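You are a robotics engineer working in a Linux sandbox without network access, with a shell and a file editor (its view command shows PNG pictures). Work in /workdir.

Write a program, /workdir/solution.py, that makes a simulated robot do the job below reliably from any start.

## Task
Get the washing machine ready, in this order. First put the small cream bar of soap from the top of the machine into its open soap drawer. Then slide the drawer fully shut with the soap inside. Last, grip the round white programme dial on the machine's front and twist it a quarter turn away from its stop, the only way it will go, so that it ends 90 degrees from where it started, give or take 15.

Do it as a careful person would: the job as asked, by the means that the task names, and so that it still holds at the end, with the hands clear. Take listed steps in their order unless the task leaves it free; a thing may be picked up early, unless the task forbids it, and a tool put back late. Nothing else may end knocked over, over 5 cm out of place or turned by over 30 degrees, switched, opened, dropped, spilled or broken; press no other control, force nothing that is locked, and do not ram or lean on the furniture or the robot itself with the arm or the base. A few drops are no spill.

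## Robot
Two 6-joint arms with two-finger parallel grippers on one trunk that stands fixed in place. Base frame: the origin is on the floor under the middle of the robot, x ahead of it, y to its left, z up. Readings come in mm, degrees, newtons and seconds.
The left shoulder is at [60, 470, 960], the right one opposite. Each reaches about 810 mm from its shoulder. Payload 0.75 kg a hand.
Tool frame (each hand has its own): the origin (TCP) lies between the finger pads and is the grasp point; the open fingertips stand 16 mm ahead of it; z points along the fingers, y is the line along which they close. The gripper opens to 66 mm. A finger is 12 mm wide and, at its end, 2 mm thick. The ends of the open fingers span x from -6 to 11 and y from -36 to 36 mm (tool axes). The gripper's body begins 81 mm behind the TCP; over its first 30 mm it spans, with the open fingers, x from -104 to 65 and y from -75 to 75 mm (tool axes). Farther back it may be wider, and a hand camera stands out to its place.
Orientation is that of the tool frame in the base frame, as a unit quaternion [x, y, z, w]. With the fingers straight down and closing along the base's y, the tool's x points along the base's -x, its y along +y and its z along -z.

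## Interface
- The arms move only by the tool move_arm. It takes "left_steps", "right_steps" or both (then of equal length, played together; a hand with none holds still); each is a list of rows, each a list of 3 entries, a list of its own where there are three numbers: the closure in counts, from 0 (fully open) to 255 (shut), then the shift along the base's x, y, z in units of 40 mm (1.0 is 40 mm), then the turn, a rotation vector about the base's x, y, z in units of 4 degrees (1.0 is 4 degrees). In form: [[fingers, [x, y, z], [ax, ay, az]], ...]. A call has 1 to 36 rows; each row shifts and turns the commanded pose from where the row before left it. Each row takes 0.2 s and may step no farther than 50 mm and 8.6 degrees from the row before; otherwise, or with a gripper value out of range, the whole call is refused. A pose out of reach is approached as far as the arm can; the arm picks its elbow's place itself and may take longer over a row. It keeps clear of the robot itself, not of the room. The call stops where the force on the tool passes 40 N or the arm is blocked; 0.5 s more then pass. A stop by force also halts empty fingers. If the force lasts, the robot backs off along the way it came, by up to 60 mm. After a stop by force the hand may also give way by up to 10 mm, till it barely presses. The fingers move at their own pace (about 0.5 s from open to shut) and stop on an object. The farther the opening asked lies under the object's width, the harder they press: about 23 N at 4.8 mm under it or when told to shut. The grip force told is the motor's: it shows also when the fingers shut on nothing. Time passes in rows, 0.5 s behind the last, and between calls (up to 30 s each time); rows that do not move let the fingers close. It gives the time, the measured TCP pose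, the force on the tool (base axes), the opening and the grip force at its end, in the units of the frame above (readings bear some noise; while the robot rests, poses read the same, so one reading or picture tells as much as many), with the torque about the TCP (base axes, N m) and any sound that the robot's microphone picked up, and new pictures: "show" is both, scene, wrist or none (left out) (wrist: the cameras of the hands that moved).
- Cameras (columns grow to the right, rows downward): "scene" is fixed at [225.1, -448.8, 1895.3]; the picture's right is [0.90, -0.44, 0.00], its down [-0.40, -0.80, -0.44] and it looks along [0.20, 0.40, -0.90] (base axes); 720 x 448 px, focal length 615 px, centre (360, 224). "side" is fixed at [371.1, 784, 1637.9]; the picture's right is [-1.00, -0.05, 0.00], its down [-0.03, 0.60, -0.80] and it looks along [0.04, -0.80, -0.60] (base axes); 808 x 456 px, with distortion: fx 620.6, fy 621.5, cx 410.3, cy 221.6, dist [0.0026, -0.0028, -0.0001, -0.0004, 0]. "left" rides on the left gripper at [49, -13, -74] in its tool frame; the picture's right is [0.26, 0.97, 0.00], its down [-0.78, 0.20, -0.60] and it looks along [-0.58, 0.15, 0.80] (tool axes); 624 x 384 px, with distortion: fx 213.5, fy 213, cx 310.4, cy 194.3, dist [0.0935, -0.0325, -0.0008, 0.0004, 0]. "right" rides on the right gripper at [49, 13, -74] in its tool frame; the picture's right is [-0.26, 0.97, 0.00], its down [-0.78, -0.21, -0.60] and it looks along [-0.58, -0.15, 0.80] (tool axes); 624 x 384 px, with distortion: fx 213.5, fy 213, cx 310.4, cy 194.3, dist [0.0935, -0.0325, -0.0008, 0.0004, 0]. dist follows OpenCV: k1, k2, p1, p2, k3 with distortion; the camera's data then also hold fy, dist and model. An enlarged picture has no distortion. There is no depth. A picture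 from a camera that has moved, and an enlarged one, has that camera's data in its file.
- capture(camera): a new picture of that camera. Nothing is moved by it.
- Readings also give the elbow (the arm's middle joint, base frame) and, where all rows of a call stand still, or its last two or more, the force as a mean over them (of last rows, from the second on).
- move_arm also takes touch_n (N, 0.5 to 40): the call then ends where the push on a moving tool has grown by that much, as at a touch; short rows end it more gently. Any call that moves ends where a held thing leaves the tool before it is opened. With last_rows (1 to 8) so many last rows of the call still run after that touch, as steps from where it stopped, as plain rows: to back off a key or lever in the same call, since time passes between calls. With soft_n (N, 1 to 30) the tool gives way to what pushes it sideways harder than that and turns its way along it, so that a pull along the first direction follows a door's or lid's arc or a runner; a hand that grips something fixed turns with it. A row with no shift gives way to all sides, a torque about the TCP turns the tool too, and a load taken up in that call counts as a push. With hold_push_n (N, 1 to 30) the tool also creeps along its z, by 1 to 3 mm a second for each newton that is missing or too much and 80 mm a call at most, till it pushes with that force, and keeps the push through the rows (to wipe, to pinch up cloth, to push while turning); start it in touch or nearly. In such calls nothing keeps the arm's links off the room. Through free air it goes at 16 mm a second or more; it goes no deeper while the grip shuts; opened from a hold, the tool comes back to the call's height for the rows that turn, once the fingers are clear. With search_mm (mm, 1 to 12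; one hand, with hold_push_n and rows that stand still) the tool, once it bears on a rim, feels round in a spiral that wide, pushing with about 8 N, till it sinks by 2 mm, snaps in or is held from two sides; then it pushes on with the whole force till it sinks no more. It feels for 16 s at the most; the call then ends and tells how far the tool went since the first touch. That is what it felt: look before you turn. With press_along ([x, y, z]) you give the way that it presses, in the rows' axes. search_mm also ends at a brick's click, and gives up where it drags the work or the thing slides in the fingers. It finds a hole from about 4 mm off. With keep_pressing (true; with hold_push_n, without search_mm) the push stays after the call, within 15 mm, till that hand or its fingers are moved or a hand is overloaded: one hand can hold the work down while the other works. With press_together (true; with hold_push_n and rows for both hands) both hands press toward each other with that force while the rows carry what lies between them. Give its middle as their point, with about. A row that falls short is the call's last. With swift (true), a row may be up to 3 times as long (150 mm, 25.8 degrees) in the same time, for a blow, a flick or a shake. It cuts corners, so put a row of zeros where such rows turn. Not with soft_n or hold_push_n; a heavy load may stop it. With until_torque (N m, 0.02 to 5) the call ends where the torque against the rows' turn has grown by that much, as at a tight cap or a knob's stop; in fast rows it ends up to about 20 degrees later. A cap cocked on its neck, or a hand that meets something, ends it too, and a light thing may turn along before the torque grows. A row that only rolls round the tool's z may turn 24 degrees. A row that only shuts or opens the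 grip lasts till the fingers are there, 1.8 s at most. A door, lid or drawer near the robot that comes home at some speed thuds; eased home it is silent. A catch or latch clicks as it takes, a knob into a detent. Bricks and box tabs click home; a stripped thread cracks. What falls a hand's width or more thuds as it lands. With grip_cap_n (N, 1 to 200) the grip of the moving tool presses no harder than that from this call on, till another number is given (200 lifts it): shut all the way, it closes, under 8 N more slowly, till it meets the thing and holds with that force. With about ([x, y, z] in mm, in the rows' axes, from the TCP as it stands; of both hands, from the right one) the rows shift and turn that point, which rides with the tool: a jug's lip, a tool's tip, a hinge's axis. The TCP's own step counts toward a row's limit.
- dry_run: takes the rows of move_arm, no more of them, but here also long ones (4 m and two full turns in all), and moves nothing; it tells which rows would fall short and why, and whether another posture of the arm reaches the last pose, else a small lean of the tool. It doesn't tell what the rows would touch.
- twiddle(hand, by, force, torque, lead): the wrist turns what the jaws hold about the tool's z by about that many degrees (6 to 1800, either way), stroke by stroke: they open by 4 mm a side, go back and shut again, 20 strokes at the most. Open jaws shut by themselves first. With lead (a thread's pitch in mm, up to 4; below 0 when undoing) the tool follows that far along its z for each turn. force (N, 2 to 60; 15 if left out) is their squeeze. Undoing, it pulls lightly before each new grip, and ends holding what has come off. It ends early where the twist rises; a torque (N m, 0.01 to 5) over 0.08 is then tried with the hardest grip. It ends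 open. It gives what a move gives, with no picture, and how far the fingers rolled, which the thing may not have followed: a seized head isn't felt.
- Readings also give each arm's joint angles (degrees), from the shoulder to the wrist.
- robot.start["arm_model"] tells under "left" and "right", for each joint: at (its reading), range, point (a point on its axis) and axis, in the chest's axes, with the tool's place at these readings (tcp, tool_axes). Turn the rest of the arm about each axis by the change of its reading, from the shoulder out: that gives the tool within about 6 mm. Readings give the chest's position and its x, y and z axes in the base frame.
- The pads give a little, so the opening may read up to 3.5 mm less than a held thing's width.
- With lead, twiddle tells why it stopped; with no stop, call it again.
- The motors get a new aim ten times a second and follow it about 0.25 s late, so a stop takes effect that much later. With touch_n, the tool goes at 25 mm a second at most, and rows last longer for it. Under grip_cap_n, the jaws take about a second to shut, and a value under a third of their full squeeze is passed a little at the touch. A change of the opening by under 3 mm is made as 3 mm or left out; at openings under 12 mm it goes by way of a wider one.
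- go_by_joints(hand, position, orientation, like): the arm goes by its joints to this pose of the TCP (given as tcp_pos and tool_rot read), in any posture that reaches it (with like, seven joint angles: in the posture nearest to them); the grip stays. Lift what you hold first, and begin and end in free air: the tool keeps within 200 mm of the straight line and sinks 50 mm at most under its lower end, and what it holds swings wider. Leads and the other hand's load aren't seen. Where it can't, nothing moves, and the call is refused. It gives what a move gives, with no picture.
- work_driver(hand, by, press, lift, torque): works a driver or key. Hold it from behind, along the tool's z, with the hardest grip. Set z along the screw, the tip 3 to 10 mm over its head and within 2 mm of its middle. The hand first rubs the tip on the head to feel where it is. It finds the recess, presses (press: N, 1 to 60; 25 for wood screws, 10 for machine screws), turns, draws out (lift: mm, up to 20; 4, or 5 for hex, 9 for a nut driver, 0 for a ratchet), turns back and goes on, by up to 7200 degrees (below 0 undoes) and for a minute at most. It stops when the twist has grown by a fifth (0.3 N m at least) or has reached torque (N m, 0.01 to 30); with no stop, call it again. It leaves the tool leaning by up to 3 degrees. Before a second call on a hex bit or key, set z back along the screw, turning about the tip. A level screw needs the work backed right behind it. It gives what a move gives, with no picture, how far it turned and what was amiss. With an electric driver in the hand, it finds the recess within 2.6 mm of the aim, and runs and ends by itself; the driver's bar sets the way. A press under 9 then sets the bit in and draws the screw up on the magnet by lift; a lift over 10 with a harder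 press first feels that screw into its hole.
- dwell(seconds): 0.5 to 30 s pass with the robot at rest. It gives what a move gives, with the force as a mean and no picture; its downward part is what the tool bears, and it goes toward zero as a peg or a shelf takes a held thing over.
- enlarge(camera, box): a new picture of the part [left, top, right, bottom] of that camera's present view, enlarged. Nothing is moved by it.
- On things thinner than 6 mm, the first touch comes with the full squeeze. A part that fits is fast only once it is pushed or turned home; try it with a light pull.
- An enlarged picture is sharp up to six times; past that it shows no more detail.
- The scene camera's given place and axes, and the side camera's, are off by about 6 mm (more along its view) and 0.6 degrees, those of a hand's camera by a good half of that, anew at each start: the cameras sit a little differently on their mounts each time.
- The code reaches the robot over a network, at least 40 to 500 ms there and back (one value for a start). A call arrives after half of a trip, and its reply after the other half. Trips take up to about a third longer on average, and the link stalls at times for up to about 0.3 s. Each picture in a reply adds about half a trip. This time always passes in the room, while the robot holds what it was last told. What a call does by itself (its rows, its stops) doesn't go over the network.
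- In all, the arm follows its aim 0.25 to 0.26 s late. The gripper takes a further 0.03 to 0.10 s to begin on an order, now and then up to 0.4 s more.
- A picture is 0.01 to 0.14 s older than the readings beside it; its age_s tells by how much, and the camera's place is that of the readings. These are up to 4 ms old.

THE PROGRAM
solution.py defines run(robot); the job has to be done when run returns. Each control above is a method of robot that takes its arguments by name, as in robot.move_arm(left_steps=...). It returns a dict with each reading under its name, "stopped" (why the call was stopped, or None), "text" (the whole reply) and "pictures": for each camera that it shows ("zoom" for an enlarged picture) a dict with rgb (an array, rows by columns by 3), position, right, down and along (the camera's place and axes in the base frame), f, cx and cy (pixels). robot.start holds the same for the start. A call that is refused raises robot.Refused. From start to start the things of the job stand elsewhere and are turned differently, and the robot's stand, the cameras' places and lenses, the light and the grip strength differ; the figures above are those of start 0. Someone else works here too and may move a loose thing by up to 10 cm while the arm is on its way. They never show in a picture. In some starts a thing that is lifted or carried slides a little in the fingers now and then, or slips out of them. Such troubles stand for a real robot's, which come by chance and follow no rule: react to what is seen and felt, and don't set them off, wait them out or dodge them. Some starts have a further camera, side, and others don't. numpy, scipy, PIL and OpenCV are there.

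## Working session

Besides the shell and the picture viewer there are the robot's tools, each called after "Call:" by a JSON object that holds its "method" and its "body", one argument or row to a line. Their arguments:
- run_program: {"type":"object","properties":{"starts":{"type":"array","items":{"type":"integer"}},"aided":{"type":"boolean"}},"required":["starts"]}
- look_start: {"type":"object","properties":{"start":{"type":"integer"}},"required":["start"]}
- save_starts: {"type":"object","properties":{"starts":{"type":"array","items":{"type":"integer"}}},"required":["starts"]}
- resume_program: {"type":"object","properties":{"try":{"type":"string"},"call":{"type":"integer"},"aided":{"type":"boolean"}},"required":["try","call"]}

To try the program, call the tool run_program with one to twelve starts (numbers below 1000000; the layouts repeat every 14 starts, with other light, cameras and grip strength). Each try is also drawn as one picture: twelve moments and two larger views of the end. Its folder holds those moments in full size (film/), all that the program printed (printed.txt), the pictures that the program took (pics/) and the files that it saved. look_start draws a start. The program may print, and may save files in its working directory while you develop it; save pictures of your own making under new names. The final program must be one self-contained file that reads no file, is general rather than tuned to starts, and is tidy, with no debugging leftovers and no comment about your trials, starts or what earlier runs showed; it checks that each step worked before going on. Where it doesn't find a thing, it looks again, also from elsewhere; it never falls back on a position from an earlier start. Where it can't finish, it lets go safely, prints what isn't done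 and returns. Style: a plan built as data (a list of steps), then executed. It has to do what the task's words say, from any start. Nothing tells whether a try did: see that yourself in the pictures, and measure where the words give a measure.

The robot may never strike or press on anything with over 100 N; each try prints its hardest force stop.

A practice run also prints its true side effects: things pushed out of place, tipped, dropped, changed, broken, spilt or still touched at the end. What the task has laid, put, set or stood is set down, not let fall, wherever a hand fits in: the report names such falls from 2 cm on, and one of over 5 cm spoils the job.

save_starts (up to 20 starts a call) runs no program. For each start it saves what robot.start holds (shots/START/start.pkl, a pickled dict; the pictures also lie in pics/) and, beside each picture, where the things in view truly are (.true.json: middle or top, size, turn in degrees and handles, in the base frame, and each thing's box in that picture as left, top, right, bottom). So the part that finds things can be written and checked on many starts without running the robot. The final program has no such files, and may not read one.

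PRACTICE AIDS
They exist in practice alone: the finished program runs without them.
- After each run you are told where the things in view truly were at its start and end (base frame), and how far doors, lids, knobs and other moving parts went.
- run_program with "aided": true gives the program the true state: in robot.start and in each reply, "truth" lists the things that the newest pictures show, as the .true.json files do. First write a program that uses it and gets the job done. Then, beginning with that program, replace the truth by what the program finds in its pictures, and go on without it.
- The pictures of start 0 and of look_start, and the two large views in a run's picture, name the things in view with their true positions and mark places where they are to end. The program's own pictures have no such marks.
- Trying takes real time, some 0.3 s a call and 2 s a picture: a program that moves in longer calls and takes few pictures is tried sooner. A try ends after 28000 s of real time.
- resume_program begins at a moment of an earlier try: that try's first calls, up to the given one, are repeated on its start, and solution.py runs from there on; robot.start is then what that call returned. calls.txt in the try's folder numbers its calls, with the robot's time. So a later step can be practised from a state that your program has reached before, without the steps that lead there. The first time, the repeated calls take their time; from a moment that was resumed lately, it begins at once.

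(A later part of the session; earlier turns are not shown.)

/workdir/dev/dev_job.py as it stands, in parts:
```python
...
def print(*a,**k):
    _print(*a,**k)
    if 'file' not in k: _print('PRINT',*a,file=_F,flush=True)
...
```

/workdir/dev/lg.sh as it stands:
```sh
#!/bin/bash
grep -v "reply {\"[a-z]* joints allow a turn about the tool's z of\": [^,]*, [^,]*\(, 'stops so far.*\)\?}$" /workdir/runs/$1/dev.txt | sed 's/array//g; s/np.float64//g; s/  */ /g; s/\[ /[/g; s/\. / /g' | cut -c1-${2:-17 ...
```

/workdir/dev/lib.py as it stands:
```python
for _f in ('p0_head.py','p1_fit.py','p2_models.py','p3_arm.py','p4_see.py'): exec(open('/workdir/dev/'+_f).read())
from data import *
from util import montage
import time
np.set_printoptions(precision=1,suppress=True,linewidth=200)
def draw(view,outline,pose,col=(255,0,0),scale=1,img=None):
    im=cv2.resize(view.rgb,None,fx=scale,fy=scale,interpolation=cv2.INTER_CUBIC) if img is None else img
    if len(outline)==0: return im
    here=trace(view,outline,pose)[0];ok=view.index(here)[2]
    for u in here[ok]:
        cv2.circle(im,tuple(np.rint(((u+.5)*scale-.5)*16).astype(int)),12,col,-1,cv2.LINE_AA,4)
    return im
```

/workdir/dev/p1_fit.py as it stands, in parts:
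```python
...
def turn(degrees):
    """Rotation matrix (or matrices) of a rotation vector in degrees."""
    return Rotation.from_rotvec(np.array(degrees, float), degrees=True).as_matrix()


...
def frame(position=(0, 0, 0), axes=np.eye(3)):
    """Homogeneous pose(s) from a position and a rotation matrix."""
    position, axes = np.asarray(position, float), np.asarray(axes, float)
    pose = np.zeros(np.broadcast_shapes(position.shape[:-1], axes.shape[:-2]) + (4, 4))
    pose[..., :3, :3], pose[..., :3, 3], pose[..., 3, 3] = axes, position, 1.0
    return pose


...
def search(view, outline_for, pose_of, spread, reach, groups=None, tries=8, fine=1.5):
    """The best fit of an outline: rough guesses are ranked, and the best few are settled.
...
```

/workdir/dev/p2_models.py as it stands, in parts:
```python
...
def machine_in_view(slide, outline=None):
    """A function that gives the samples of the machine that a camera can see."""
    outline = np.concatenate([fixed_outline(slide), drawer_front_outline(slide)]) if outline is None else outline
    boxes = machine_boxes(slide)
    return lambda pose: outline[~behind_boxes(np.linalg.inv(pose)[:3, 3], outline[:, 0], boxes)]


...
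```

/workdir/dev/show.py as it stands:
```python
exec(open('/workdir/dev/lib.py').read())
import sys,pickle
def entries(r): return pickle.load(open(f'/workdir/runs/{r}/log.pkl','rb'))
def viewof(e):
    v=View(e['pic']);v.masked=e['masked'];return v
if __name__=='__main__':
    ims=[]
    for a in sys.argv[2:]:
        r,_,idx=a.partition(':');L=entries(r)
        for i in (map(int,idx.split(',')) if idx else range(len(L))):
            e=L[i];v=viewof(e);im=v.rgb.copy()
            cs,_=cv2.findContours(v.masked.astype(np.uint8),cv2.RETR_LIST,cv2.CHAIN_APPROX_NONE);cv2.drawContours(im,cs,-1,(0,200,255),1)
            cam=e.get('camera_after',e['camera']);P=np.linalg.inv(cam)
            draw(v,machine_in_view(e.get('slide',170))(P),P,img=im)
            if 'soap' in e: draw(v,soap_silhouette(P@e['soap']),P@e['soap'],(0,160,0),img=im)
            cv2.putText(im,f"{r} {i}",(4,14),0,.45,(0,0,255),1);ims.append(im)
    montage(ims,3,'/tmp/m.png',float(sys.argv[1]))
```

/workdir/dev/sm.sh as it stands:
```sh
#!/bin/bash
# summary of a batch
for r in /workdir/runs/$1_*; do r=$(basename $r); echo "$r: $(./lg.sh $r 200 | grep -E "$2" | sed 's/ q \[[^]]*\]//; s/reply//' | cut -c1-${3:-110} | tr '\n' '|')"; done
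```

Call:
{"method": "run_program", "body": {
  "starts": [2,30,19,28,29,31,32,33,34,35,36,37],
  "aided": true
}}

```text
start 2: the program ran to its end; ended at 163 s after 64 calls; force stops 0; side effects: none; picture: runs/017_start2/film.png
truly, at the start (base frame, mm): guest soap middle [661.0, -287.0, 860.0], turned 44.0 degrees; washing machine soap drawer middle [487.0, -35.0, 770.0], slid to 170.0 (shut 0.0, open 200.0); washing machine program dial middle [566.0, -215.0, 776.0], turned to 0.0 degrees (shut 0.0, open 315.0); washing machine power button middle [574.0, -370.0, 760.0], slid to -0.0 (shut 0.0, open 2.0)
truly, at the end (base frame, mm): guest soap middle [669.0, 7.0, 751.0], turned -2.0 degrees; washing machine soap drawer middle [657.0, -35.0, 770.0], slid to -0.0 (shut 0.0, open 200.0); washing machine program dial middle [566.0, -215.0, 776.0], turned to 89.6 degrees (shut 0.0, open 315.0); washing machine power button middle [574.0, -370.0, 760.0], slid to -0.0 (shut 0.0, open 2.0); washing machine start button middle [574.0, -475.0, 760.0], slid to -0.0 (shut 0.0, open 2.0); washing powder cup middle [735.0, 5.0, 905.0], turned -90.0 degrees
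truly, parts that move: washing machine soap drawer slides from 0 (shut) to 200 (open) mm: 170 at the start, -0 to 170 on the way, -0 at the end; washing machine program dial turns from 0 (shut) to 315 (open) degrees: 0 at the start, 0 to 92.2 on the way, 89.6 at the end; washing machine power button slides from 0 (shut) to 2 (open) mm: -0 at the start, -0 to -0 on the way, -0 at the end; washing machine start button slides from 0 (shut) to 2 (open) mm: -0 at the start, -0 to -0 on the way, -0 at the end; washing machine door turns from 0 (shut) to 130 (open) degrees: 0 at the start, 0 to 0 on the way, 0 at the end
The soap is in the drawer, the drawer is shut and the dial is turned.

start 30: the program ran to its end; ended at 142 s after 62 calls; force stops 0; side effects: none; picture: runs/017_start30/film.png
truly, at the start (base frame, mm): guest soap middle [661.0, -287.0, 860.0], turned 44.0 degrees; washing machine soap drawer middle [487.0, -34.0, 770.0], slid to 170.0 (shut 0.0, open 200.0); washing machine program dial middle [566.0, -215.0, 776.0], turned to 0.0 degrees (shut 0.0, open 315.0); washing machine power button middle [574.0, -370.0, 760.0], slid to -0.0 (shut 0.0, open 2.0); washing machine start button middle [574.0, -475.0, 760.0], slid to -0.0 (shut 0.0, open 2.0)
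truly, at the end (base frame, mm): guest soap middle [669.0, 8.0, 751.0], turned 1.0 degrees; washing machine soap drawer middle [657.0, -34.0, 770.0], slid to -0.0 (shut 0.0, open 200.0); washing machine program dial middle [566.0, -215.0, 776.0], turned to 90.0 degrees (shut 0.0, open 315.0); washing machine power button middle [574.0, -370.0, 760.0], slid to -0.0 (shut 0.0, open 2.0); washing machine start button middle [574.0, -475.0, 760.0], slid to -0.0 (shut 0.0, open 2.0); washing powder cup middle [735.0, 5.0, 905.0], turned -90.0 degrees
truly, parts that move: washing machine soap drawer slides from 0 (shut) to 200 (open) mm: 170 at the start, -0 to 170 on the way, -0 at the end; washing machine program dial turns from 0 (shut) to 315 (open) degrees: 0 at the start, 0 to 90 on the way, 90 at the end; washing machine power button slides from 0 (shut) to 2 (open) mm: -0 at the start, -0 to -0 on the way, -0 at the end; washing machine start button slides from 0 (shut) to 2 (open) mm: -0 at the start, -0 to -0 on the way, -0 at the end; washing machine door turns from 0 (shut) to 130 (open) degrees: 0 at the start, 0 to 0 on the way, 0 at the end
The soap is in the drawer, the drawer is shut and the dial is turned.

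start 19: the program ran to its end; ended at 149 s after 68 calls; force stops 0; side effects: none; picture: runs/017_start19/film.png
truly, at the start (base frame, mm): guest soap middle [644.0, -184.0, 860.0], turned -34.0 degrees; washing machine soap drawer middle [387.0, 16.0, 770.0], slid to 170.0 (shut 0.0, open 200.0); washing machine program dial middle [466.0, -165.0, 776.0], turned to 0.0 degrees (shut 0.0, open 315.0); washing powder cup middle [635.0, 72.0, 905.0], turned -90.0 degrees
truly, at the end (base frame, mm): guest soap middle [570.0, 58.0, 751.0], turned 178.0 degrees; washing machine soap drawer middle [557.0, 16.0, 770.0], slid to -0.0 (shut 0.0, open 200.0); washing machine program dial middle [466.0, -165.0, 776.0], turned to 89.3 degrees (shut 0.0, open 315.0); washing machine power button middle [474.0, -320.0, 760.0], slid to -0.0 (shut 0.0, open 2.0); washing machine start button middle [474.0, -425.0, 760.0], slid to -0.0 (shut 0.0, open 2.0); washing powder cup middle [635.0, 72.0, 905.0], turned -90.0 degrees
truly, parts that move: washing machine soap drawer slides from 0 (shut) to 200 (open) mm: 170 at the start, -0 to 170.8 on the way, -0 at the end; washing machine program dial turns from 0 (shut) to 315 (open) degrees: 0 at the start, 0 to 93.4 on the way, 89.3 at the end; washing machine power button slides from 0 (shut) to 2 (open) mm: -0 at the start, -0 to -0 on the way, -0 at the end; washing machine start button slides from 0 (shut) to 2 (open) mm: -0 at the start, -0 to -0 on the way, -0 at the end; washing machine door turns from 0 (shut) to 130 (open) degrees: 0 at the start, 0 to 0 on the way, 0 at the end
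The soap is in the drawer, the drawer is shut and the dial is turned.

start 28: the program ran to its end; ended at 156 s after 69 calls; force stops 0; side effects: none; picture: runs/017_start28/film.png
truly, at the start (base frame, mm): guest soap middle [683.0, -202.0, 860.0], turned 151.0 degrees; washing machine soap drawer middle [437.0, 15.0, 770.0], slid to 170.0 (shut 0.0, open 200.0); washing machine program dial middle [516.0, -165.0, 776.0], turned to 0.0 degrees (shut 0.0, open 315.0); washing powder cup middle [685.0, 52.0, 905.0], turned -90.0 degrees
truly, at the end (base frame, mm): guest soap middle [616.0, 59.0, 751.0], turned -2.0 degrees; washing machine soap drawer middle [607.0, 15.0, 770.0], slid to -0.0 (shut 0.0, open 200.0); washing machine program dial middle [516.0, -165.0, 776.0], turned to 89.8 degrees (shut 0.0, open 315.0); washing machine power button middle [524.0, -320.0, 760.0], slid to -0.0 (shut 0.0, open 2.0); washing machine start button middle [524.0, -425.0, 760.0], slid to -0.0 (shut 0.0, open 2.0); washing powder cup middle [685.0, 52.0, 905.0], turned -90.0 degrees
truly, parts that move: washing machine soap drawer slides from 0 (shut) to 200 (open) mm: 170 at the start, -0 to 171.3 on the way, -0 at the end; washing machine program dial turns from 0 (shut) to 315 (open) degrees: 0 at the start, 0 to 92 on the way, 89.8 at the end; washing machine power button slides from 0 (shut) to 2 (open) mm: -0 at the start, -0 to -0 on the way, -0 at the end; washing machine start button slides from 0 (shut) to 2 (open) mm: -0 at the start, -0 to -0 on the way, -0 at the end; washing machine door turns from 0 (shut) to 130 (open) degrees: 0 at the start, 0 to 0 on the way, 0 at the end
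The soap is in the drawer, the drawer is shut and the dial is turned.

start 29: the program ran to its end; ended at 176 s after 78 calls; force stops 0; side effects: none; picture: runs/017_start29/film.png
truly, at the start (base frame, mm): guest soap middle [726.0, -195.0, 860.0], turned 82.0 degrees; washing machine soap drawer middle [387.0, 15.0, 770.0], slid to 170.0 (shut 0.0, open 200.0); washing machine program dial middle [466.0, -165.0, 776.0], turned to 0.0 degrees (shut 0.0, open 315.0); washing machine power button middle [474.0, -320.0, 760.0], slid to -0.0 (shut 0.0, open 2.0); washing powder cup middle [635.0, 81.0, 905.0], turned -90.0 degrees; washing machine start button middle [474.0, -425.0, 760.0], slid to -0.0 (shut 0.0, open 2.0)
truly, at the end (base frame, mm): guest soap middle [566.0, 60.0, 751.0], turned -2.0 degrees; washing machine soap drawer middle [557.0, 15.0, 770.0], slid to -0.0 (shut 0.0, open 200.0); washing machine program dial middle [466.0, -165.0, 776.0], turned to 90.0 degrees (shut 0.0, open 315.0); washing machine power button middle [474.0, -320.0, 760.0], slid to -0.0 (shut 0.0, open 2.0); washing machine start button middle [474.0, -425.0, 760.0], slid to -0.0 (shut 0.0, open 2.0); washing powder cup middle [635.0, 81.0, 905.0], turned -90.0 degrees
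truly, parts that move: washing machine soap drawer slides from 0 (shut) to 200 (open) mm: 170 at the start, -0 to 170 on the way, -0 at the end; washing machine program dial turns from 0 (shut) to 315 (open) degrees: 0 at the start, 0 to 91.6 on the way, 90 at the end; washing machine power button slides from 0 (shut) to 2 (open) mm: -0 at the start, -0 to -0 on the way, -0 at the end; washing machine start button slides from 0 (shut) to 2 (open) mm: -0 at the start, -0 to -0 on the way, -0 at the end; washing machine door turns from 0 (shut) to 130 (open) degrees: 0 at the start, 0 to 0 on the way, 0 at the end
The soap is in the drawer, the drawer is shut and the dial is turned.

start 31: the program ran to its end; ended at 149 s after 64 calls; force stops 0; side effects: none; picture: runs/017_start31/film.png
truly, at the start (base frame, mm): guest soap middle [636.0, -283.0, 860.0], turned 120.0 degrees; washing machine soap drawer middle [437.0, 16.0, 770.0], slid to 170.0 (shut 0.0, open 200.0); washing machine program dial middle [516.0, -165.0, 776.0], turned to 0.0 degrees (shut 0.0, open 315.0); washing powder cup middle [557.0, 10.0, 905.0], turned -90.0 degrees; washing machine power button middle [524.0, -320.0, 760.0], slid to -0.0 (shut 0.0, open 2.0); washing machine start button middle [524.0, -425.0, 760.0], slid to -0.0 (shut 0.0, open 2.0)
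truly, at the end (base frame, mm): guest soap middle [614.0, 59.0, 751.0], turned 3.0 degrees; washing machine soap drawer middle [607.0, 16.0, 770.0], slid to -0.0 (shut 0.0, open 200.0); washing machine program dial middle [516.0, -165.0, 776.0], turned to 89.5 degrees (shut 0.0, open 315.0); washing machine power button middle [524.0, -320.0, 760.0], slid to -0.0 (shut 0.0, open 2.0); washing powder cup middle [557.0, 10.0, 905.0], turned -90.0 degrees; washing machine start button middle [524.0, -425.0, 760.0], slid to -0.0 (shut 0.0, open 2.0)
truly, parts that move: washing machine soap drawer slides from 0 (shut) to 200 (open) mm: 170 at the start, -0 to 172.4 on the way, -0 at the end; washing machine program dial turns from 0 (shut) to 315 (open) degrees: 0 at the start, 0 to 92.6 on the way, 89.5 at the end; washing machine power button slides from 0 (shut) to 2 (open) mm: -0 at the start, -0 to -0 on the way, -0 at the end; washing machine start button slides from 0 (shut) to 2 (open) mm: -0 at the start, -0 to -0 on the way, -0 at the end; washing machine door turns from 0 (shut) to 130 (open) degrees: 0 at the start, 0 to 0 on the way, 0 at the end
The soap is in the drawer, the drawer is shut and the dial is turned.

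start 32: the program ran to its end; ended at 156 s after 63 calls; force stops 0; side effects: none; picture: runs/017_start32/film.png
truly, at the start (base frame, mm): guest soap middle [590.0, -266.0, 860.0], turned 169.0 degrees; washing machine soap drawer middle [387.0, 15.0, 770.0], slid to 170.0 (shut 0.0, open 200.0); washing machine program dial middle [466.0, -165.0, 776.0], turned to 0.0 degrees (shut 0.0, open 315.0); washing powder cup middle [525.0, 10.0, 905.0], turned -90.0 degrees; washing machine power button middle [474.0, -320.0, 760.0], slid to -0.0 (shut 0.0, open 2.0)
truly, at the end (base frame, mm): guest soap middle [569.0, 59.0, 751.0], turned -4.0 degrees; washing machine soap drawer middle [557.0, 15.0, 770.0], slid to -0.0 (shut 0.0, open 200.0); washing machine program dial middle [466.0, -165.0, 776.0], turned to 90.6 degrees (shut 0.0, open 315.0); washing machine power button middle [474.0, -320.0, 760.0], slid to -0.0 (shut 0.0, open 2.0); washing powder cup middle [525.0, 10.0, 905.0], turned -90.0 degrees; washing machine start button middle [474.0, -425.0, 760.0], slid to -0.0 (shut 0.0, open 2.0)
truly, parts that move: washing machine soap drawer slides from 0 (shut) to 200 (open) mm: 170 at the start, -0 to 170 on the way, -0 at the end; washing machine program dial turns from 0 (shut) to 315 (open) degrees: 0 at the start, 0 to 90.9 on the way, 90.6 at the end; washing machine power button slides from 0 (shut) to 2 (open) mm: -0 at the start, -0 to -0 on the way, -0 at the end; washing machine start button slides from 0 (shut) to 2 (open) mm: -0 at the start, -0 to -0 on the way, -0 at the end; washing machine door turns from 0 (shut) to 130 (open) degrees: 0 at the start, 0 to 0 on the way, 0 at the end
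The soap is in the drawer, the drawer is shut and the dial is turned.

start 33: the program ran to its end; ended at 155 s after 68 calls; force stops 0; side effects: none; picture: runs/017_start33/film.png
truly, at the start (base frame, mm): guest soap middle [644.0, -184.0, 860.0], turned -34.0 degrees; washing machine soap drawer middle [387.0, 15.0, 770.0], slid to 170.0 (shut 0.0, open 200.0); washing machine program dial middle [466.0, -165.0, 776.0], turned to 0.0 degrees (shut 0.0, open 315.0); washing powder cup middle [635.0, 72.0, 905.0], turned -90.0 degrees; washing machine power button middle [474.0, -320.0, 760.0], slid to -0.0 (shut 0.0, open 2.0)
truly, at the end (base frame, mm): guest soap middle [569.0, 59.0, 751.0], turned -178.0 degrees; washing machine soap drawer middle [557.0, 15.0, 770.0], slid to -0.0 (shut 0.0, open 200.0); washing machine program dial middle [466.0, -165.0, 776.0], turned to 89.8 degrees (shut 0.0, open 315.0); washing machine power button middle [474.0, -320.0, 760.0], slid to -0.0 (shut 0.0, open 2.0); washing machine start button middle [474.0, -425.0, 760.0], slid to -0.0 (shut 0.0, open 2.0); washing powder cup middle [635.0, 72.0, 905.0], turned -90.0 degrees
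truly, parts that move: washing machine soap drawer slides from 0 (shut) to 200 (open) mm: 170 at the start, -0 to 173.7 on the way, -0 at the end; washing machine program dial turns from 0 (shut) to 315 (open) degrees: 0 at the start, 0 to 91.8 on the way, 89.8 at the end; washing machine power button slides from 0 (shut) to 2 (open) mm: -0 at the start, -0 to -0 on the way, -0 at the end; washing machine start button slides from 0 (shut) to 2 (open) mm: -0 at the start, -0 to -0 on the way, -0 at the end; washing machine door turns from 0 (shut) to 130 (open) degrees: 0 at the start, 0 to 0 on the way, 0 at the end
The soap is in the drawer, the drawer is shut and the dial is turned.

start 34: the program ran to its end; ended at 165 s after 70 calls; force stops 0; side effects: none; picture: runs/017_start34/film.png
truly, at the start (base frame, mm): guest soap middle [571.0, -103.0, 860.0], turned -56.0 degrees; washing machine soap drawer middle [387.0, 15.0, 770.0], slid to 170.0 (shut 0.0, open 200.0); washing machine program dial middle [466.0, -165.0, 776.0], turned to 0.0 degrees (shut 0.0, open 315.0); washing powder cup middle [529.0, 10.0, 905.0], turned -90.0 degrees; washing machine power button middle [474.0, -320.0, 760.0], slid to -0.0 (shut 0.0, open 2.0)
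truly, at the end (base frame, mm): guest soap middle [576.0, 60.0, 751.0], turned 179.0 degrees; washing machine soap drawer middle [557.0, 15.0, 770.0], slid to -0.0 (shut 0.0, open 200.0); washing machine program dial middle [466.0, -165.0, 776.0], turned to 90.4 degrees (shut 0.0, open 315.0); washing machine power button middle [474.0, -320.0, 760.0], slid to -0.0 (shut 0.0, open 2.0); washing powder cup middle [529.0, 10.0, 905.0], turned -90.0 degrees; washing machine start button middle [474.0, -425.0, 760.0], slid to -0.0 (shut 0.0, open 2.0)
truly, parts that move: washing machine soap drawer slides from 0 (shut) to 200 (open) mm: 170 at the start, -0 to 172.8 on the way, -0 at the end; washing machine program dial turns from 0 (shut) to 315 (open) degrees: 0 at the start, 0 to 91.2 on the way, 90.4 at the end; washing machine power button slides from 0 (shut) to 2 (open) mm: -0 at the start, -0 to -0 on the way, -0 at the end; washing machine start button slides from 0 (shut) to 2 (open) mm: -0 at the start, -0 to -0 on the way, -0 at the end; washing machine door turns from 0 (shut) to 130 (open) degrees: 0 at the start, 0 to 0 on the way, 0 at the end
take the soap: the soap is no longer seen where it lay
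The soap is in the drawer, the drawer is shut and the dial is turned.

start 35: the program ran to its end; ended at 171 s after 66 calls; force stops 0; side effects: none; picture: runs/017_start35/film.png
truly, at the start (base frame, mm): guest soap middle [705.0, -247.0, 860.0], turned -81.0 degrees; washing machine soap drawer middle [437.0, 15.0, 770.0], slid to 170.0 (shut 0.0, open 200.0); washing machine program dial middle [516.0, -165.0, 776.0], turned to 0.0 degrees (shut 0.0, open 315.0); washing machine power button middle [524.0, -320.0, 760.0], slid to -0.0 (shut 0.0, open 2.0); washing powder cup middle [685.0, 78.0, 905.0], turned -90.0 degrees
truly, at the end (base frame, mm): guest soap middle [621.0, 57.0, 751.0], turned -178.0 degrees; washing machine soap drawer middle [607.0, 15.0, 770.0], slid to -0.0 (shut 0.0, open 200.0); washing machine program dial middle [516.0, -165.0, 776.0], turned to 89.8 degrees (shut 0.0, open 315.0); washing machine power button middle [524.0, -320.0, 760.0], slid to -0.0 (shut 0.0, open 2.0); washing machine start button middle [524.0, -425.0, 760.0], slid to -0.0 (shut 0.0, open 2.0); washing powder cup middle [685.0, 78.0, 905.0], turned -90.0 degrees
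truly, parts that move: washing machine soap drawer slides from 0 (shut) to 200 (open) mm: 170 at the start, -0 to 170 on the way, -0 at the end; washing machine program dial turns from 0 (shut) to 315 (open) degrees: 0 at the start, 0 to 91.8 on the way, 89.8 at the end; washing machine power button slides from 0 (shut) to 2 (open) mm: -0 at the start, -0 to -0 on the way, -0 at the end; washing machine start button slides from 0 (shut) to 2 (open) mm: -0 at the start, -0 to -0 on the way, -0 at the end; washing machine door turns from 0 (shut) to 130 (open) degrees: 0 at the start, 0 to 0 on the way, 0 at the end
The soap is in the drawer, the drawer is shut and the dial is turned.

start 36: the program ran to its end; ended at 149 s after 68 calls; force stops 0; side effects: none; picture: runs/017_start36/film.png
truly, at the start (base frame, mm): guest soap middle [623.0, -332.0, 860.0], turned -16.0 degrees; washing machine soap drawer middle [387.0, 16.0, 770.0], slid to 170.0 (shut 0.0, open 200.0); washing machine program dial middle [466.0, -165.0, 776.0], turned to 0.0 degrees (shut 0.0, open 315.0); washing powder cup middle [635.0, -63.0, 905.0], turned -90.0 degrees
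truly, at the end (base frame, mm): guest soap middle [569.0, 58.0, 751.0], turned 178.0 degrees; washing machine soap drawer middle [557.0, 16.0, 770.0], slid to -0.0 (shut 0.0, open 200.0); washing machine program dial middle [466.0, -165.0, 776.0], turned to 90.2 degrees (shut 0.0, open 315.0); washing machine power button middle [474.0, -320.0, 760.0], slid to -0.0 (shut 0.0, open 2.0); washing powder cup middle [635.0, -63.0, 905.0], turned -90.0 degrees; washing machine start button middle [474.0, -425.0, 760.0], slid to -0.0 (shut 0.0, open 2.0)
truly, parts that move: washing machine soap drawer slides from 0 (shut) to 200 (open) mm: 170 at the start, -0 to 170 on the way, -0 at the end; washing machine program dial turns from 0 (shut) to 315 (open) degrees: 0 at the start, 0 to 91.3 on the way, 90.2 at the end; washing machine power button slides from 0 (shut) to 2 (open) mm: -0 at the start, -0 to -0 on the way, -0 at the end; washing machine start button slides from 0 (shut) to 2 (open) mm: -0 at the start, -0 to -0 on the way, -0 at the end; washing machine door turns from 0 (shut) to 130 (open) degrees: 0 at the start, 0 to 0 on the way, 0 at the end
The soap is in the drawer, the drawer is shut and the dial is turned.

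start 37: the program ran to its end; ended at 144 s after 64 calls; force stops 0; side effects: none; picture: runs/017_start37/film.png
truly, at the start (base frame, mm): guest soap middle [643.0, -168.0, 860.0], turned 143.0 degrees; washing machine soap drawer middle [437.0, 15.0, 770.0], slid to 170.0 (shut 0.0, open 200.0); washing machine program dial middle [516.0, -165.0, 776.0], turned to 0.0 degrees (shut 0.0, open 315.0); washing machine power button middle [524.0, -320.0, 760.0], slid to -0.0 (shut 0.0, open 2.0); washing machine start button middle [524.0, -425.0, 760.0], slid to -0.0 (shut 0.0, open 2.0); washing powder cup middle [685.0, -59.0, 905.0], turned -90.0 degrees
truly, at the end (base frame, mm): guest soap middle [612.0, 61.0, 751.0], turned -6.0 degrees; washing machine soap drawer middle [607.0, 15.0, 770.0], slid to -0.0 (shut 0.0, open 200.0); washing machine program dial middle [516.0, -165.0, 776.0], turned to 89.6 degrees (shut 0.0, open 315.0); washing machine power button middle [524.0, -320.0, 760.0], slid to -0.0 (shut 0.0, open 2.0); washing powder cup middle [685.0, -59.0, 905.0], turned -90.0 degrees; washing machine start button middle [524.0, -425.0, 760.0], slid to -0.0 (shut 0.0, open 2.0)
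truly, parts that move: washing machine soap drawer slides from 0 (shut) to 200 (open) mm: 170 at the start, -0 to 170 on the way, -0 at the end; washing machine program dial turns from 0 (shut) to 315 (open) degrees: 0 at the start, 0 to 92.4 on the way, 89.6 at the end; washing machine power button slides from 0 (shut) to 2 (open) mm: -0 at the start, -0 to -0 on the way, -0 at the end; washing machine start button slides from 0 (shut) to 2 (open) mm: -0 at the start, -0 to -0 on the way, -0 at the end; washing machine door turns from 0 (shut) to 130 (open) degrees: 0 at the start, 0 to 0 on the way, 0 at the end
The soap is in the drawer, the drawer is shut and the dial is turned.
```

```bash
cd /workdir/dev && python3 - <<'E'
import glob,re,collections,numpy as np
loc=collections.defaultdict(list);dial=[];cream=[];sl=[];spot=collections.defaultdict(list);dr=[]
for d in sorted(glob.glob('../runs/01[3-7]_*')):
    tag='';k=collections.Counter()
    for l in open(d+'/dev.txt'):
        l=l.replace('np.float64','')
        if l.startswith('look'): tag=l.split()[2]
        m=re.search(r'locate (\w+) .*sup ([\d.]+) n (\d+)',l)
        if m: loc[tag].append((float(m[2]),int(m[3]),m[1],d[8:]))
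        m=re.search(r'dial (\S+) true (\S+)',l)
        if m: dial.append((None if m[1]=='None' else round(float(m[1])-float(m[2]),1)))
        m=re.search(r'cream (\d+)',l)
        if m: cream.append(int(m[1]))
        m=re.search(r'find_slide \(\(([\d.]+)\), \(([\d.]+)\)',l)
        if m: sl.append((tag or 'scene',float(m[1]),round(float(m[2]),2)))
        m=re.search(r'spot (None)?',l)
        if m: spot[tag].append(bool(m[1]))
for t,v in loc.items(): print(t,len(v),'false',sum(x[2]!='True' for x in v),sorted(v)[:2],'min n',min(x[1] for x in v))
print('dial err',sorted(x for x in dial if x is not None)[::8],max(x for x in dial if x is not None),'none',dial.count(None))
print('cream',sorted(cream)[:12])
for t in set(s[0] for s in sl): print(t,collections.Counter(s[1] for s in sl if s[0]==t),min(s[2] for s in sl if s[0]==t))
print({t:(sum(v),len(v)) for t,v in spot.items()})
E
./sm.sh 017 "^ press|heard': 'click'" 70 | sed 's/tcp \[\([0-9.]*\) [^]]*\]/\1/g; s/ t [0-9.]*//g'
```

```text
look_round/attempt 39 false 0 [(0.65, 249, 'True', '013_start1'), (0.86, 262, 'True', '017_start2')] min n 232
find_soap/take_soap 57 false 0 [(0.77, 260, 'True', '016_start2'), (0.8, 252, 'True', '017_start31')] min n 245
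see_hold/g 120 false 3 [(0.65, 114, 'True', '013_start8'), (0.67, 183, 'True', '014_start11')] min n 15
soap_in_drawer/stow_soap 39 false 0 [(0.72, 169, 'True', '014_start7'), (0.72, 169, 'True', '017_start2')] min n 159
shut_drawer/attempt 79 false 0 [(0.66, 109, 'True', '015_start26'), (0.66, 267, 'True', '017_start28')] min n 70
turn_dial/attempt 39 false 1 [(0.4, 145, 'False', '015_start20'), (0.67, 105, 'True', '013_start0')] min n 101
see_dial/turn_dial 78 false 0 [(0.55, 123, 'True', '014_start15'), (0.56, 117, 'True', '015_start19')] min n 89
soap_in_drawer/take_soap 4 false 0 [(0.71, 172, 'True', '014_start12'), (0.82, 175, 'True', '015_start21')] min n 172
dial err [-4.0, -1.0, -0.7, -0.4, 0.0, 1.7, 2.0, 2.3, 2.5, 2.8] 4.0 none 0
cream [0, 0, 0, 0, 1190, 1311, 1640, 1695, 1780, 1807, 1808, 1813]
soap_in_drawer/stow_soap Counter({170.0: 23, 173.0: 6, 169.0: 4, 172.0: 3, 171.0: 3}) 0.43
soap_in_drawer/take_soap Counter({170.0: 3, 162.0: 1}) 0.52
scene Counter({170.0: 36, 171.0: 3}) 0.45
shut_drawer/attempt Counter({0.0: 32, 1.0: 5, 2.0: 2, 6.0: 1}) 0.16
{'find_soap/take_soap': (8, 65), 'see_soap_again/close_in': (7, 158)}
017_start19:  press 6.0 437.5 F [-10.7 -16.2 6.2]| press 6.0 444.9 F [-11.8 -15.3 7 ]| press 6.0 451.8 F [-12.2 -15.8 6.6]| press 6.0 459.5 F [-10.7 -15.6 6.8]|  {'heard': 'click'}| press 6.0 461.5 F [-16.7 -16.1 8.5]| press 3.0 461.5 F [-10.2 -6.9 6.3]|
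017_start2:   {'heard': 'click'}| press 6.0 547.3 F [-14.3 -12.2 8.1]| press 3.0 547.4 F [-7.4 -4.3 5 ]|
017_start28:  press 6.0 497.8 F [-13.3 -13.9 6.5]| press 6.0 505.3 F [-13.2 -14.6 7.4]| press 6.0 512.2 F [-14.5 -14 7.2]| press 6.0 519.3 F [-12.4 -14.3 7.3]|  {'heard': 'click'}| press 6.0 524 F [-25.8 -25.5 12.3]| press 3.0 523.8 F [-7 -3.4 5.4]|
017_start29:  press 6.0 449.9 F [-10.8 -11.7 6.8]| press 6.0 456.3 F [-9.4 -13 7.7]| press 6.0 464.1 F [-8.8 -12.1 7 ]|  {'heard': 'click'}| press 6.0 466.2 F [-14.7 -13.9 8 ]| press 3.0 466.2 F [-9.1 -8.1 7.1]|
017_start30:   {'heard': 'click'}| press 6.0 547.8 F [-26.4 -18.8 12.1]| press 3.0 547.3 F [-2.5 -1.2 3.9]|
017_start31:  press 6.0 497.4 F [-12.4 -13.5 5.9]| press 6.0 504.3 F [-12.6 -13.4 6.6]|  {'heard': 'click'}| press 6.0 509.4 F [-20 -19.6 10.8]| press 3.0 509.2 F [-9 -6.9 5.8]|
017_start32:  press 6.0 447.3 F [-9.5 -11.1 7 ]| press 6.0 453.8 F [-10.2 -11.6 6.5]|  {'heard': 'click'}| press 6.0 459.2 F [-16.1 -17.2 8.6]| press 3.0 459.1 F [-4.3 -3.5 5 ]|
017_start33:  press 6.0 438.4 F [-11 -13.1 6.3]| press 6.0 446.4 F [-12.1 -14.8 6.5]| press 6.0 452.6 F [-12.6 -13.8 6.3]|  {'heard': 'click'}| press 6.0 460.9 F [-14.1 -15.2 7.9]| press 3.0 461.1 F [-16.3 -16.3 8 ]|
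017_start34:  press 6.0 447.1 F [-10.7 -13.3 6.6]|  {'heard': 'click'}| press 6.0 454.8 F [-10.6 -13.7 6.3]| press 3.0 455.1 F [-14.5 -17 7.8]|
017_start35:  press 6.0 502.8 F [-11 -12.4 6.2]| press 6.0 509.7 F [-11.2 -12.7 5.2]| press 6.0 517.7 F [-11.4 -12 5.7]|  {'heard': 'click'}| press 6.0 519.8 F [-9.8 -6 6.4]| press 3.0 519.9 F [-12.6 -7.9 6.6]|
017_start36:  press 6.0 444.1 F [-10.6 -12.7 5.2]| press 6.0 451.6 F [-11 -13.2 6.1]| press 6.0 458.2 F [-10.6 -13.2 6.1]| press 6.0 465.2 F [-10.3 -12.5 6.2]|  {'heard': 'click'}| press 6.0 469.6 F [-19 -19.2 9.1]| press 3.0 469.5 F [-9.6 -8.2 7.6]|
017_start37:  press 6.0 502.5 F [-11.4 -12.3 6.8]| press 6.0 509.2 F [-12.5 -13.1 7.4]|  {'heard': 'click'}| press 6.0 515.2 F [-23.8 -22.5 11.2]| press 3.0 515 F [-6.7 -3.7 5.9]|
```

```bash
cd /workdir/dev && grep -l "find_slide (np.float64(6.0)" ../runs/01[3-7]_*/dev.txt; r=$(basename $(dirname $(grep -l "find_slide (np.float64(6.0)" ../runs/01[3-7]_*/dev.txt))); ./lg.sh $r | sed -n '/== shut/,/== turn/p' | grep -v "^ drive"; ./lg.sh 015_start20 | sed -n '/== shut/,$p' | grep -v "^ drive"; i=$(grep "^look" ../runs/$r/dev.txt | grep shut_drawer | cut -d' ' -f2 | paste -sd,); python3 show.py 0.7 $r:$i 015_start20:11,12,13
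```

```text
../runs/016_start8/dev.txt
== shut the drawer
look 19 shut_drawer/attempt hand [-205.2 142.2 886.5] gap 66.0 mount [-4.4 6 0.8]
 locate True [-0.2 14.5 -1.4 0.3 -2.2 0.1] sup 0.74 n 248
 press 8.0 tcp [464.6 -26.6 806 ] F [-11.1 -13.9 6.6] t 174.1
 reply {'heard': 'click'}
 press 8.0 tcp [469.1 -25.6 806.2] F [-20 -17.9 9.7] t 176.1
 press 8.0 tcp [469.2 -25.4 806.1] F [-18.1 -15.7 9.9] t 178.0
look 20 shut_drawer/attempt hand [-63.9 58.7 935 ] gap 65.5 mount [-4.4 6 0.8]
 locate True [-0.4 17.1 -0.7 0.4 -2.6 -0.8] sup 0.79 n 97
 find_slide ((6.0), (0.1684553649617057))
 drawer True 6.0 true -0.0 (([90., 224., 751.]), 88.0, 0)
look 21 shut_drawer/attempt hand [-45.2 109.7 947.7] gap 65.5 mount [-4.4 6 0.8]
 locate True [-0.5 12.9 0.8 0.2 -2.4 -0.2] sup 0.80 n 70
 find_slide ((0.0), (0.3655402684731093))
 drawer True 0.0 true -0.0 (([90., 224., 751.]), 88.0, 0)
== turn the dial a quarter turn
== shut the drawer
look 10 shut_drawer/attempt hand [-201.8 140 887.5] gap 66.0 mount [2.2 -0.8 -0.7]
 locate True [0.4 -2.7 -0.4 -0.6 0.8 -0.1] sup 0.74 n 272
 reply {'heard': 'click'}
 press 8.0 tcp [455.2 -19.8 808.8] F [-11.8 -15.5 7.8] t 88.7
look 11 shut_drawer/attempt hand [-66.8 59.7 933.5] gap 66.0 mount [2.2 -0.8 -0.7]
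 locate True [-1.8 -2.6 -0.5 -0.9 1 -0.4] sup 0.73 n 108
 find_slide ((1.0), (0.5889097678834846))
 drawer True 1.0 true -0.0 (([90., 226., 751.]), 88.0, 0)
== turn the dial a quarter turn
look 12 turn_dial/attempt hand [-72.4 -2.1 808.3] gap 66.0 mount [2.2 -0.8 -0.7]
 locate False [-1.8 -2.6 -0.5 -0.9 1 -0.4] sup 0.40 n 145
look 13 see_dial/turn_dial hand [-51.4 -2 776.8] gap 66.0 mount [2.2 -0.8 -0.7]
 locate True [2.3 -4.7 2.1 -0.7 1 -1.6] sup 0.68 n 115
 dial 0.0005747429032396667 true 0.0
 reply {'heard': 'click, click'}
look 14 see_dial/turn_dial hand [-52.3 1.6 775.5] gap 65.6 mount [2.2 -0.8 -0.7]
 locate True [2.5 -4.5 2 -0.6 0.6 -1.6] sup 0.69 n 112
 dial 92.14343514139199 true 90.1
== take the hand away
PRINT The soap is in the drawer, the drawer is shut and the dial is turned.
```

View /tmp/m.png

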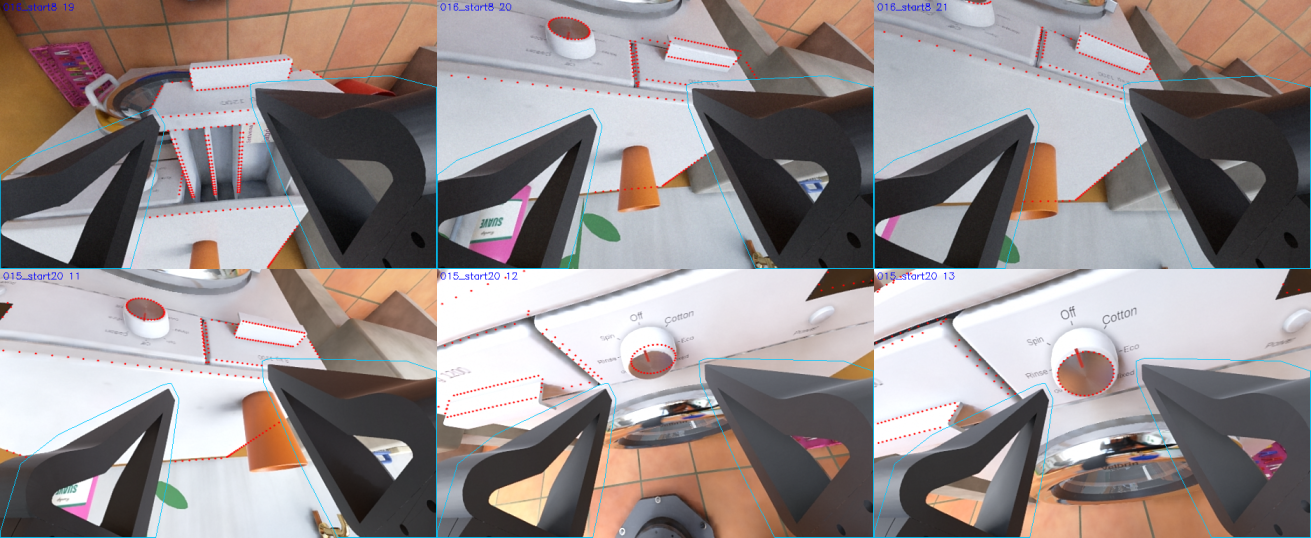

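```bash
cd /workdir/dev && nproc && cat > t17.py <<'E'
exec(open('show.py').read().split("if __name__")[0])
import glob,os,collections,sys
from multiprocessing import Pool
cv2.setNumThreads(1)
PRI={'look_round/attempt':(12,3),'find_soap/take_soap':(12,3),'see_hold/g':(10,3),'soap_in_drawer/stow_soap':(8,2.5),'shut_drawer/attempt':(8,2.5),'turn_dial/attempt':(9,3),'see_dial/turn_dial':(4,1.5)}
TRIES=int(sys.argv[1]);REACH=float(sys.argv[2])
def work(r):
    out=[];rng=np.random.default_rng(1)
    for i,e in enumerate(entries(r)):
        if 'support' not in e or e['tag'] not in PRI or e['count']<40 or e['support']<0.5: continue
        sh,ti=PRI[e['tag']];v=viewof(e);hand=e['camera_after']@np.linalg.inv(e['mount'])
        if e['tag'].startswith('find_soap') or e['tag'].startswith('look_r'): continue
        for k in range(2):
            d=rng.normal(size=6)*np.r_[[6]*3,[1.3]*3]*(0.5 if sh<5 else 1)
            cam=lambda x:frame(hand[:3,3]+(d+x)[...,:3],turn((d+x)[...,3:])@hand[:3,:3])@e['mount']
            f=search(v,machine_in_view(e['slide']),lambda x:np.linalg.inv(cam(x)),[sh]*3+[ti]*3,REACH,tries=TRIES)
            out.append((e['tag']+('0' if e['slide']<20 else ''),r,i,np.linalg.norm((d+f.x)[:3]),f.support,e['support']))
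    return out
if __name__=='__main__':
    rs=[os.path.basename(d) for d in sorted(glob.glob('../runs/01[57]_*'))]
    with Pool(4) as p: res=sum(p.map(work,rs),[])
    by=collections.defaultdict(list)
    for x in res: by[x[0]].append(x)
    for t,v in by.items():
        wrong=[(x[1][4:],x[2],round(x[3]),round(x[4],2),round(x[5],2)) for x in v if x[3]>4.5 and x[4]>0.42]
        print(t,len(v),'rej',sum(x[4]<=0.42 for x in v),'wrong',len(wrong),str(wrong[:7]).replace('np.float64',''))
E
time python3 t17.py 8 14
```

```text
2
see_hold/g 144 rej 45 wrong 1 [('start35', 7, 8, (0.54), (0.81))]
soap_in_drawer/stow_soap 48 rej 0 wrong 0 []
shut_drawer/attempt 48 rej 0 wrong 0 []
shut_drawer/attempt0 48 rej 0 wrong 4 [('start25', 14, 5, (0.74), (0.8)), ('start25', 14, 5, (0.74), (0.8)), ('start29', 14, 6, (0.75), (0.75)), ('start35', 11, 5, (0.73), (0.77))]
turn_dial/attempt0 46 rej 0 wrong 0 []
see_dial/turn_dial0 96 rej 0 wrong 0 []
real	2m9.368s
user	4m9.234s
sys	0m4.383s
```

```bash
cd /workdir/dev && cat > t18.py <<'E'
exec(open('show.py').read().split("if __name__")[0])
np.set_printoptions(precision=1,suppress=True,linewidth=200)
e=entries('015_start20')[12];v=viewof(e);hand=e['hand']
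cam=lambda x:frame(hand[:3,3]+x[...,:3],turn(x[...,3:])@hand[:3,:3])@e['mount']
for sh,ti,reach,tries in ((9,3,14,8),(9,3,14,24),(13,4,14,8),(13,4,20,16),(6,2,14,8),(9,3,20,8)):
    f=search(v,machine_in_view(0),lambda x:np.linalg.inv(cam(x)),[sh]*3+[ti]*3,reach,tries=tries);print(sh,ti,reach,tries,f.x,round(f.support,2),f.count,round(f.merit,1))
E
python3 t18.py
```

```text
9 3 14 8 [ 0.  -5.2  0.4  6.7 -3.1 -1.1] 0.4 144 11.0
9 3 14 24 [ 1.6 -1.4  0.7 -0.1 -2.1 -0.5] 0.45 141 21.0
13 4 14 8 [ 2.1 -2.9  0.4  4.2 -1.6 -1.7] 0.41 142 15.2
13 4 20 16 [ 2.2 -3.1  0.3  4.4 -1.6 -1.6] 0.41 142 14.3
6 2 14 8 [ 0.9 -1.9  2.3  3.4 -1.7 -2.2] 0.39 145 10.8
9 3 20 8 [ 1.7 -5.1  0.2  6.8 -1.9 -1. ] 0.39 145 10.3
```

Call:
{"method": "save_starts", "body": {
  "starts": [100,101,102,103,104,105,106,107,108,109,110,111,112,113,114,115,116,117,118,119]
}}

```text
shots/100: start.pkl, pics/000_scene.true.json, pics/000_right.true.json, pics/000_left.true.json, pics/000_side.true.json
shots/101: start.pkl, pics/000_scene.true.json, pics/000_right.true.json, pics/000_left.true.json, pics/000_side.true.json
shots/102: start.pkl, pics/000_scene.true.json, pics/000_right.true.json, pics/000_left.true.json, pics/000_side.true.json
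shots/103: start.pkl, pics/000_scene.true.json, pics/000_right.true.json, pics/000_left.true.json, pics/000_side.true.json
shots/104: start.pkl, pics/000_scene.true.json, pics/000_right.true.json, pics/000_left.true.json, pics/000_side.true.json
shots/105: start.pkl, pics/000_scene.true.json, pics/000_right.true.json, pics/000_left.true.json, pics/000_side.true.json
shots/106: start.pkl, pics/000_scene.true.json, pics/000_right.true.json, pics/000_left.true.json, pics/000_side.true.json
shots/107: start.pkl, pics/000_scene.true.json, pics/000_right.true.json, pics/000_left.true.json, pics/000_side.true.json
shots/108: start.pkl, pics/000_scene.true.json, pics/000_right.true.json, pics/000_left.true.json, pics/000_side.true.json
shots/109: start.pkl, pics/000_scene.true.json, pics/000_right.true.json, pics/000_left.true.json, pics/000_side.true.json
shots/110: start.pkl, pics/000_scene.true.json, pics/000_right.true.json, pics/000_left.true.json, pics/000_side.true.json
shots/111: start.pkl, pics/000_scene.true.json, pics/000_right.true.json, pics/000_left.true.json, pics/000_side.true.json
shots/112: start.pkl, pics/000_scene.true.json, pics/000_right.true.json, pics/000_left.true.json, pics/000_side.true.json
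shots/113: start.pkl, pics/000_scene.true.json, pics/000_right.true.json, pics/000_left.true.json, pics/000_side.true.json
shots/114: start.pkl, pics/000_scene.true.json, pics/000_right.true.json, pics/000_left.true.json, pics/000_side.true.json
shots/115: start.pkl, pics/000_scene.true.json, pics/000_right.true.json, pics/000_left.true.json, pics/000_side.true.json
shots/116: start.pkl, pics/000_scene.true.json, pics/000_right.true.json, pics/000_left.true.json, pics/000_side.true.json
shots/117: start.pkl, pics/000_scene.true.json, pics/000_right.true.json, pics/000_left.true.json, pics/000_side.true.json
shots/118: start.pkl, pics/000_scene.true.json, pics/000_right.true.json, pics/000_left.true.json, pics/000_side.true.json
shots/119: start.pkl, pics/000_scene.true.json, pics/000_right.true.json, pics/000_left.true.json, pics/000_side.true.json
```

Call:
{"method": "save_starts", "body": {
  "starts": [120,121,122,123,124,125,126,127,128,129,130,131,132,133,134,135,136,137,138,139]
}}

```text
shots/120: start.pkl, pics/000_scene.true.json, pics/000_right.true.json, pics/000_left.true.json, pics/000_side.true.json
shots/121: start.pkl, pics/000_scene.true.json, pics/000_right.true.json, pics/000_left.true.json, pics/000_side.true.json
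shots/122: start.pkl, pics/000_scene.true.json, pics/000_right.true.json, pics/000_left.true.json, pics/000_side.true.json
shots/123: start.pkl, pics/000_scene.true.json, pics/000_right.true.json, pics/000_left.true.json, pics/000_side.true.json
shots/124: start.pkl, pics/000_scene.true.json, pics/000_right.true.json, pics/000_left.true.json, pics/000_side.true.json
shots/125: start.pkl, pics/000_scene.true.json, pics/000_right.true.json, pics/000_left.true.json, pics/000_side.true.json
shots/126: start.pkl, pics/000_scene.true.json, pics/000_right.true.json, pics/000_left.true.json, pics/000_side.true.json
shots/127: start.pkl, pics/000_scene.true.json, pics/000_right.true.json, pics/000_left.true.json, pics/000_side.true.json
shots/128: start.pkl, pics/000_scene.true.json, pics/000_right.true.json, pics/000_left.true.json, pics/000_side.true.json
shots/129: start.pkl, pics/000_scene.true.json, pics/000_right.true.json, pics/000_left.true.json, pics/000_side.true.json
shots/130: start.pkl, pics/000_scene.true.json, pics/000_right.true.json, pics/000_left.true.json, pics/000_side.true.json
shots/131: start.pkl, pics/000_scene.true.json, pics/000_right.true.json, pics/000_left.true.json, pics/000_side.true.json
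shots/132: start.pkl, pics/000_scene.true.json, pics/000_right.true.json, pics/000_left.true.json, pics/000_side.true.json
shots/133: start.pkl, pics/000_scene.true.json, pics/000_right.true.json, pics/000_left.true.json, pics/000_side.true.json
shots/134: start.pkl, pics/000_scene.true.json, pics/000_right.true.json, pics/000_left.true.json, pics/000_side.true.json
shots/135: start.pkl, pics/000_scene.true.json, pics/000_right.true.json, pics/000_left.true.json, pics/000_side.true.json
shots/136: start.pkl, pics/000_scene.true.json, pics/000_right.true.json, pics/000_left.true.json, pics/000_side.true.json
shots/137: start.pkl, pics/000_scene.true.json, pics/000_right.true.json, pics/000_left.true.json, pics/000_side.true.json
shots/138: start.pkl, pics/000_scene.true.json, pics/000_right.true.json, pics/000_left.true.json, pics/000_side.true.json
shots/139: start.pkl, pics/000_scene.true.json, pics/000_right.true.json, pics/000_left.true.json, pics/000_side.true.json
```

Call:
{"method": "save_starts", "body": {
  "starts": [140,141,142,143,144,145,146,147,148,149,150,151,152,153,154,155,156,157,158,159]
}}

```text
shots/140: start.pkl, pics/000_scene.true.json, pics/000_right.true.json, pics/000_left.true.json, pics/000_side.true.json
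shots/141: start.pkl, pics/000_scene.true.json, pics/000_right.true.json, pics/000_left.true.json, pics/000_side.true.json
shots/142: start.pkl, pics/000_scene.true.json, pics/000_right.true.json, pics/000_left.true.json, pics/000_side.true.json
shots/143: start.pkl, pics/000_scene.true.json, pics/000_right.true.json, pics/000_left.true.json, pics/000_side.true.json
shots/144: start.pkl, pics/000_scene.true.json, pics/000_right.true.json, pics/000_left.true.json, pics/000_side.true.json
shots/145: start.pkl, pics/000_scene.true.json, pics/000_right.true.json, pics/000_left.true.json, pics/000_side.true.json
shots/146: start.pkl, pics/000_scene.true.json, pics/000_right.true.json, pics/000_left.true.json, pics/000_side.true.json
shots/147: start.pkl, pics/000_scene.true.json, pics/000_right.true.json, pics/000_left.true.json, pics/000_side.true.json
shots/148: start.pkl, pics/000_scene.true.json, pics/000_right.true.json, pics/000_left.true.json, pics/000_side.true.json
shots/149: start.pkl, pics/000_scene.true.json, pics/000_right.true.json, pics/000_left.true.json, pics/000_side.true.json
shots/150: start.pkl, pics/000_scene.true.json, pics/000_right.true.json, pics/000_left.true.json, pics/000_side.true.json
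shots/151: start.pkl, pics/000_scene.true.json, pics/000_right.true.json, pics/000_left.true.json, pics/000_side.true.json
shots/152: start.pkl, pics/000_scene.true.json, pics/000_right.true.json, pics/000_left.true.json, pics/000_side.true.json
shots/153: start.pkl, pics/000_scene.true.json, pics/000_right.true.json, pics/000_left.true.json, pics/000_side.true.json
shots/154: start.pkl, pics/000_scene.true.json, pics/000_right.true.json, pics/000_left.true.json, pics/000_side.true.json
shots/155: start.pkl, pics/000_scene.true.json, pics/000_right.true.json, pics/000_left.true.json, pics/000_side.true.json
shots/156: start.pkl, pics/000_scene.true.json, pics/000_right.true.json, pics/000_left.true.json, pics/000_side.true.json
shots/157: start.pkl, pics/000_scene.true.json, pics/000_right.true.json, pics/000_left.true.json, pics/000_side.true.json
shots/158: start.pkl, pics/000_scene.true.json, pics/000_right.true.json, pics/000_left.true.json, pics/000_side.true.json
shots/159: start.pkl, pics/000_scene.true.json, pics/000_right.true.json, pics/000_left.true.json, pics/000_side.true.json
```

```bash
cd /workdir/dev && cat data.py lib.py
```

```text
import pickle,numpy as np,json,glob
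def start(s):
    st=pickle.load(open(f'/workdir/shots/{s}/start.pkl','rb'));T={}
    for f in glob.glob(f'/workdir/shots/{s}/pics/*.true.json'):
        d=json.load(open(f));d=d if isinstance(d,list) else d.get('things',d)
        for t in d: T[t['name'].split()[-1]]=t
    O=np.array(T['drawer']['handles'][0])+[194,-185,-751]
    return st,T,O
for _f in ('p0_head.py','p1_fit.py','p2_models.py','p3_arm.py','p4_see.py'): exec(open('/workdir/dev/'+_f).read())
from data import *
from util import montage
import time
np.set_printoptions(precision=1,suppress=True,linewidth=200)
def draw(view,outline,pose,col=(255,0,0),scale=1,img=None):
    im=cv2.resize(view.rgb,None,fx=scale,fy=scale,interpolation=cv2.INTER_CUBIC) if img is None else img
    if len(outline)==0: return im
    here=trace(view,outline,pose)[0];ok=view.index(here)[2]
    for u in here[ok]:
        cv2.circle(im,tuple(np.rint(((u+.5)*scale-.5)*16).astype(int)),12,col,-1,cv2.LINE_AA,4)
    return im
```

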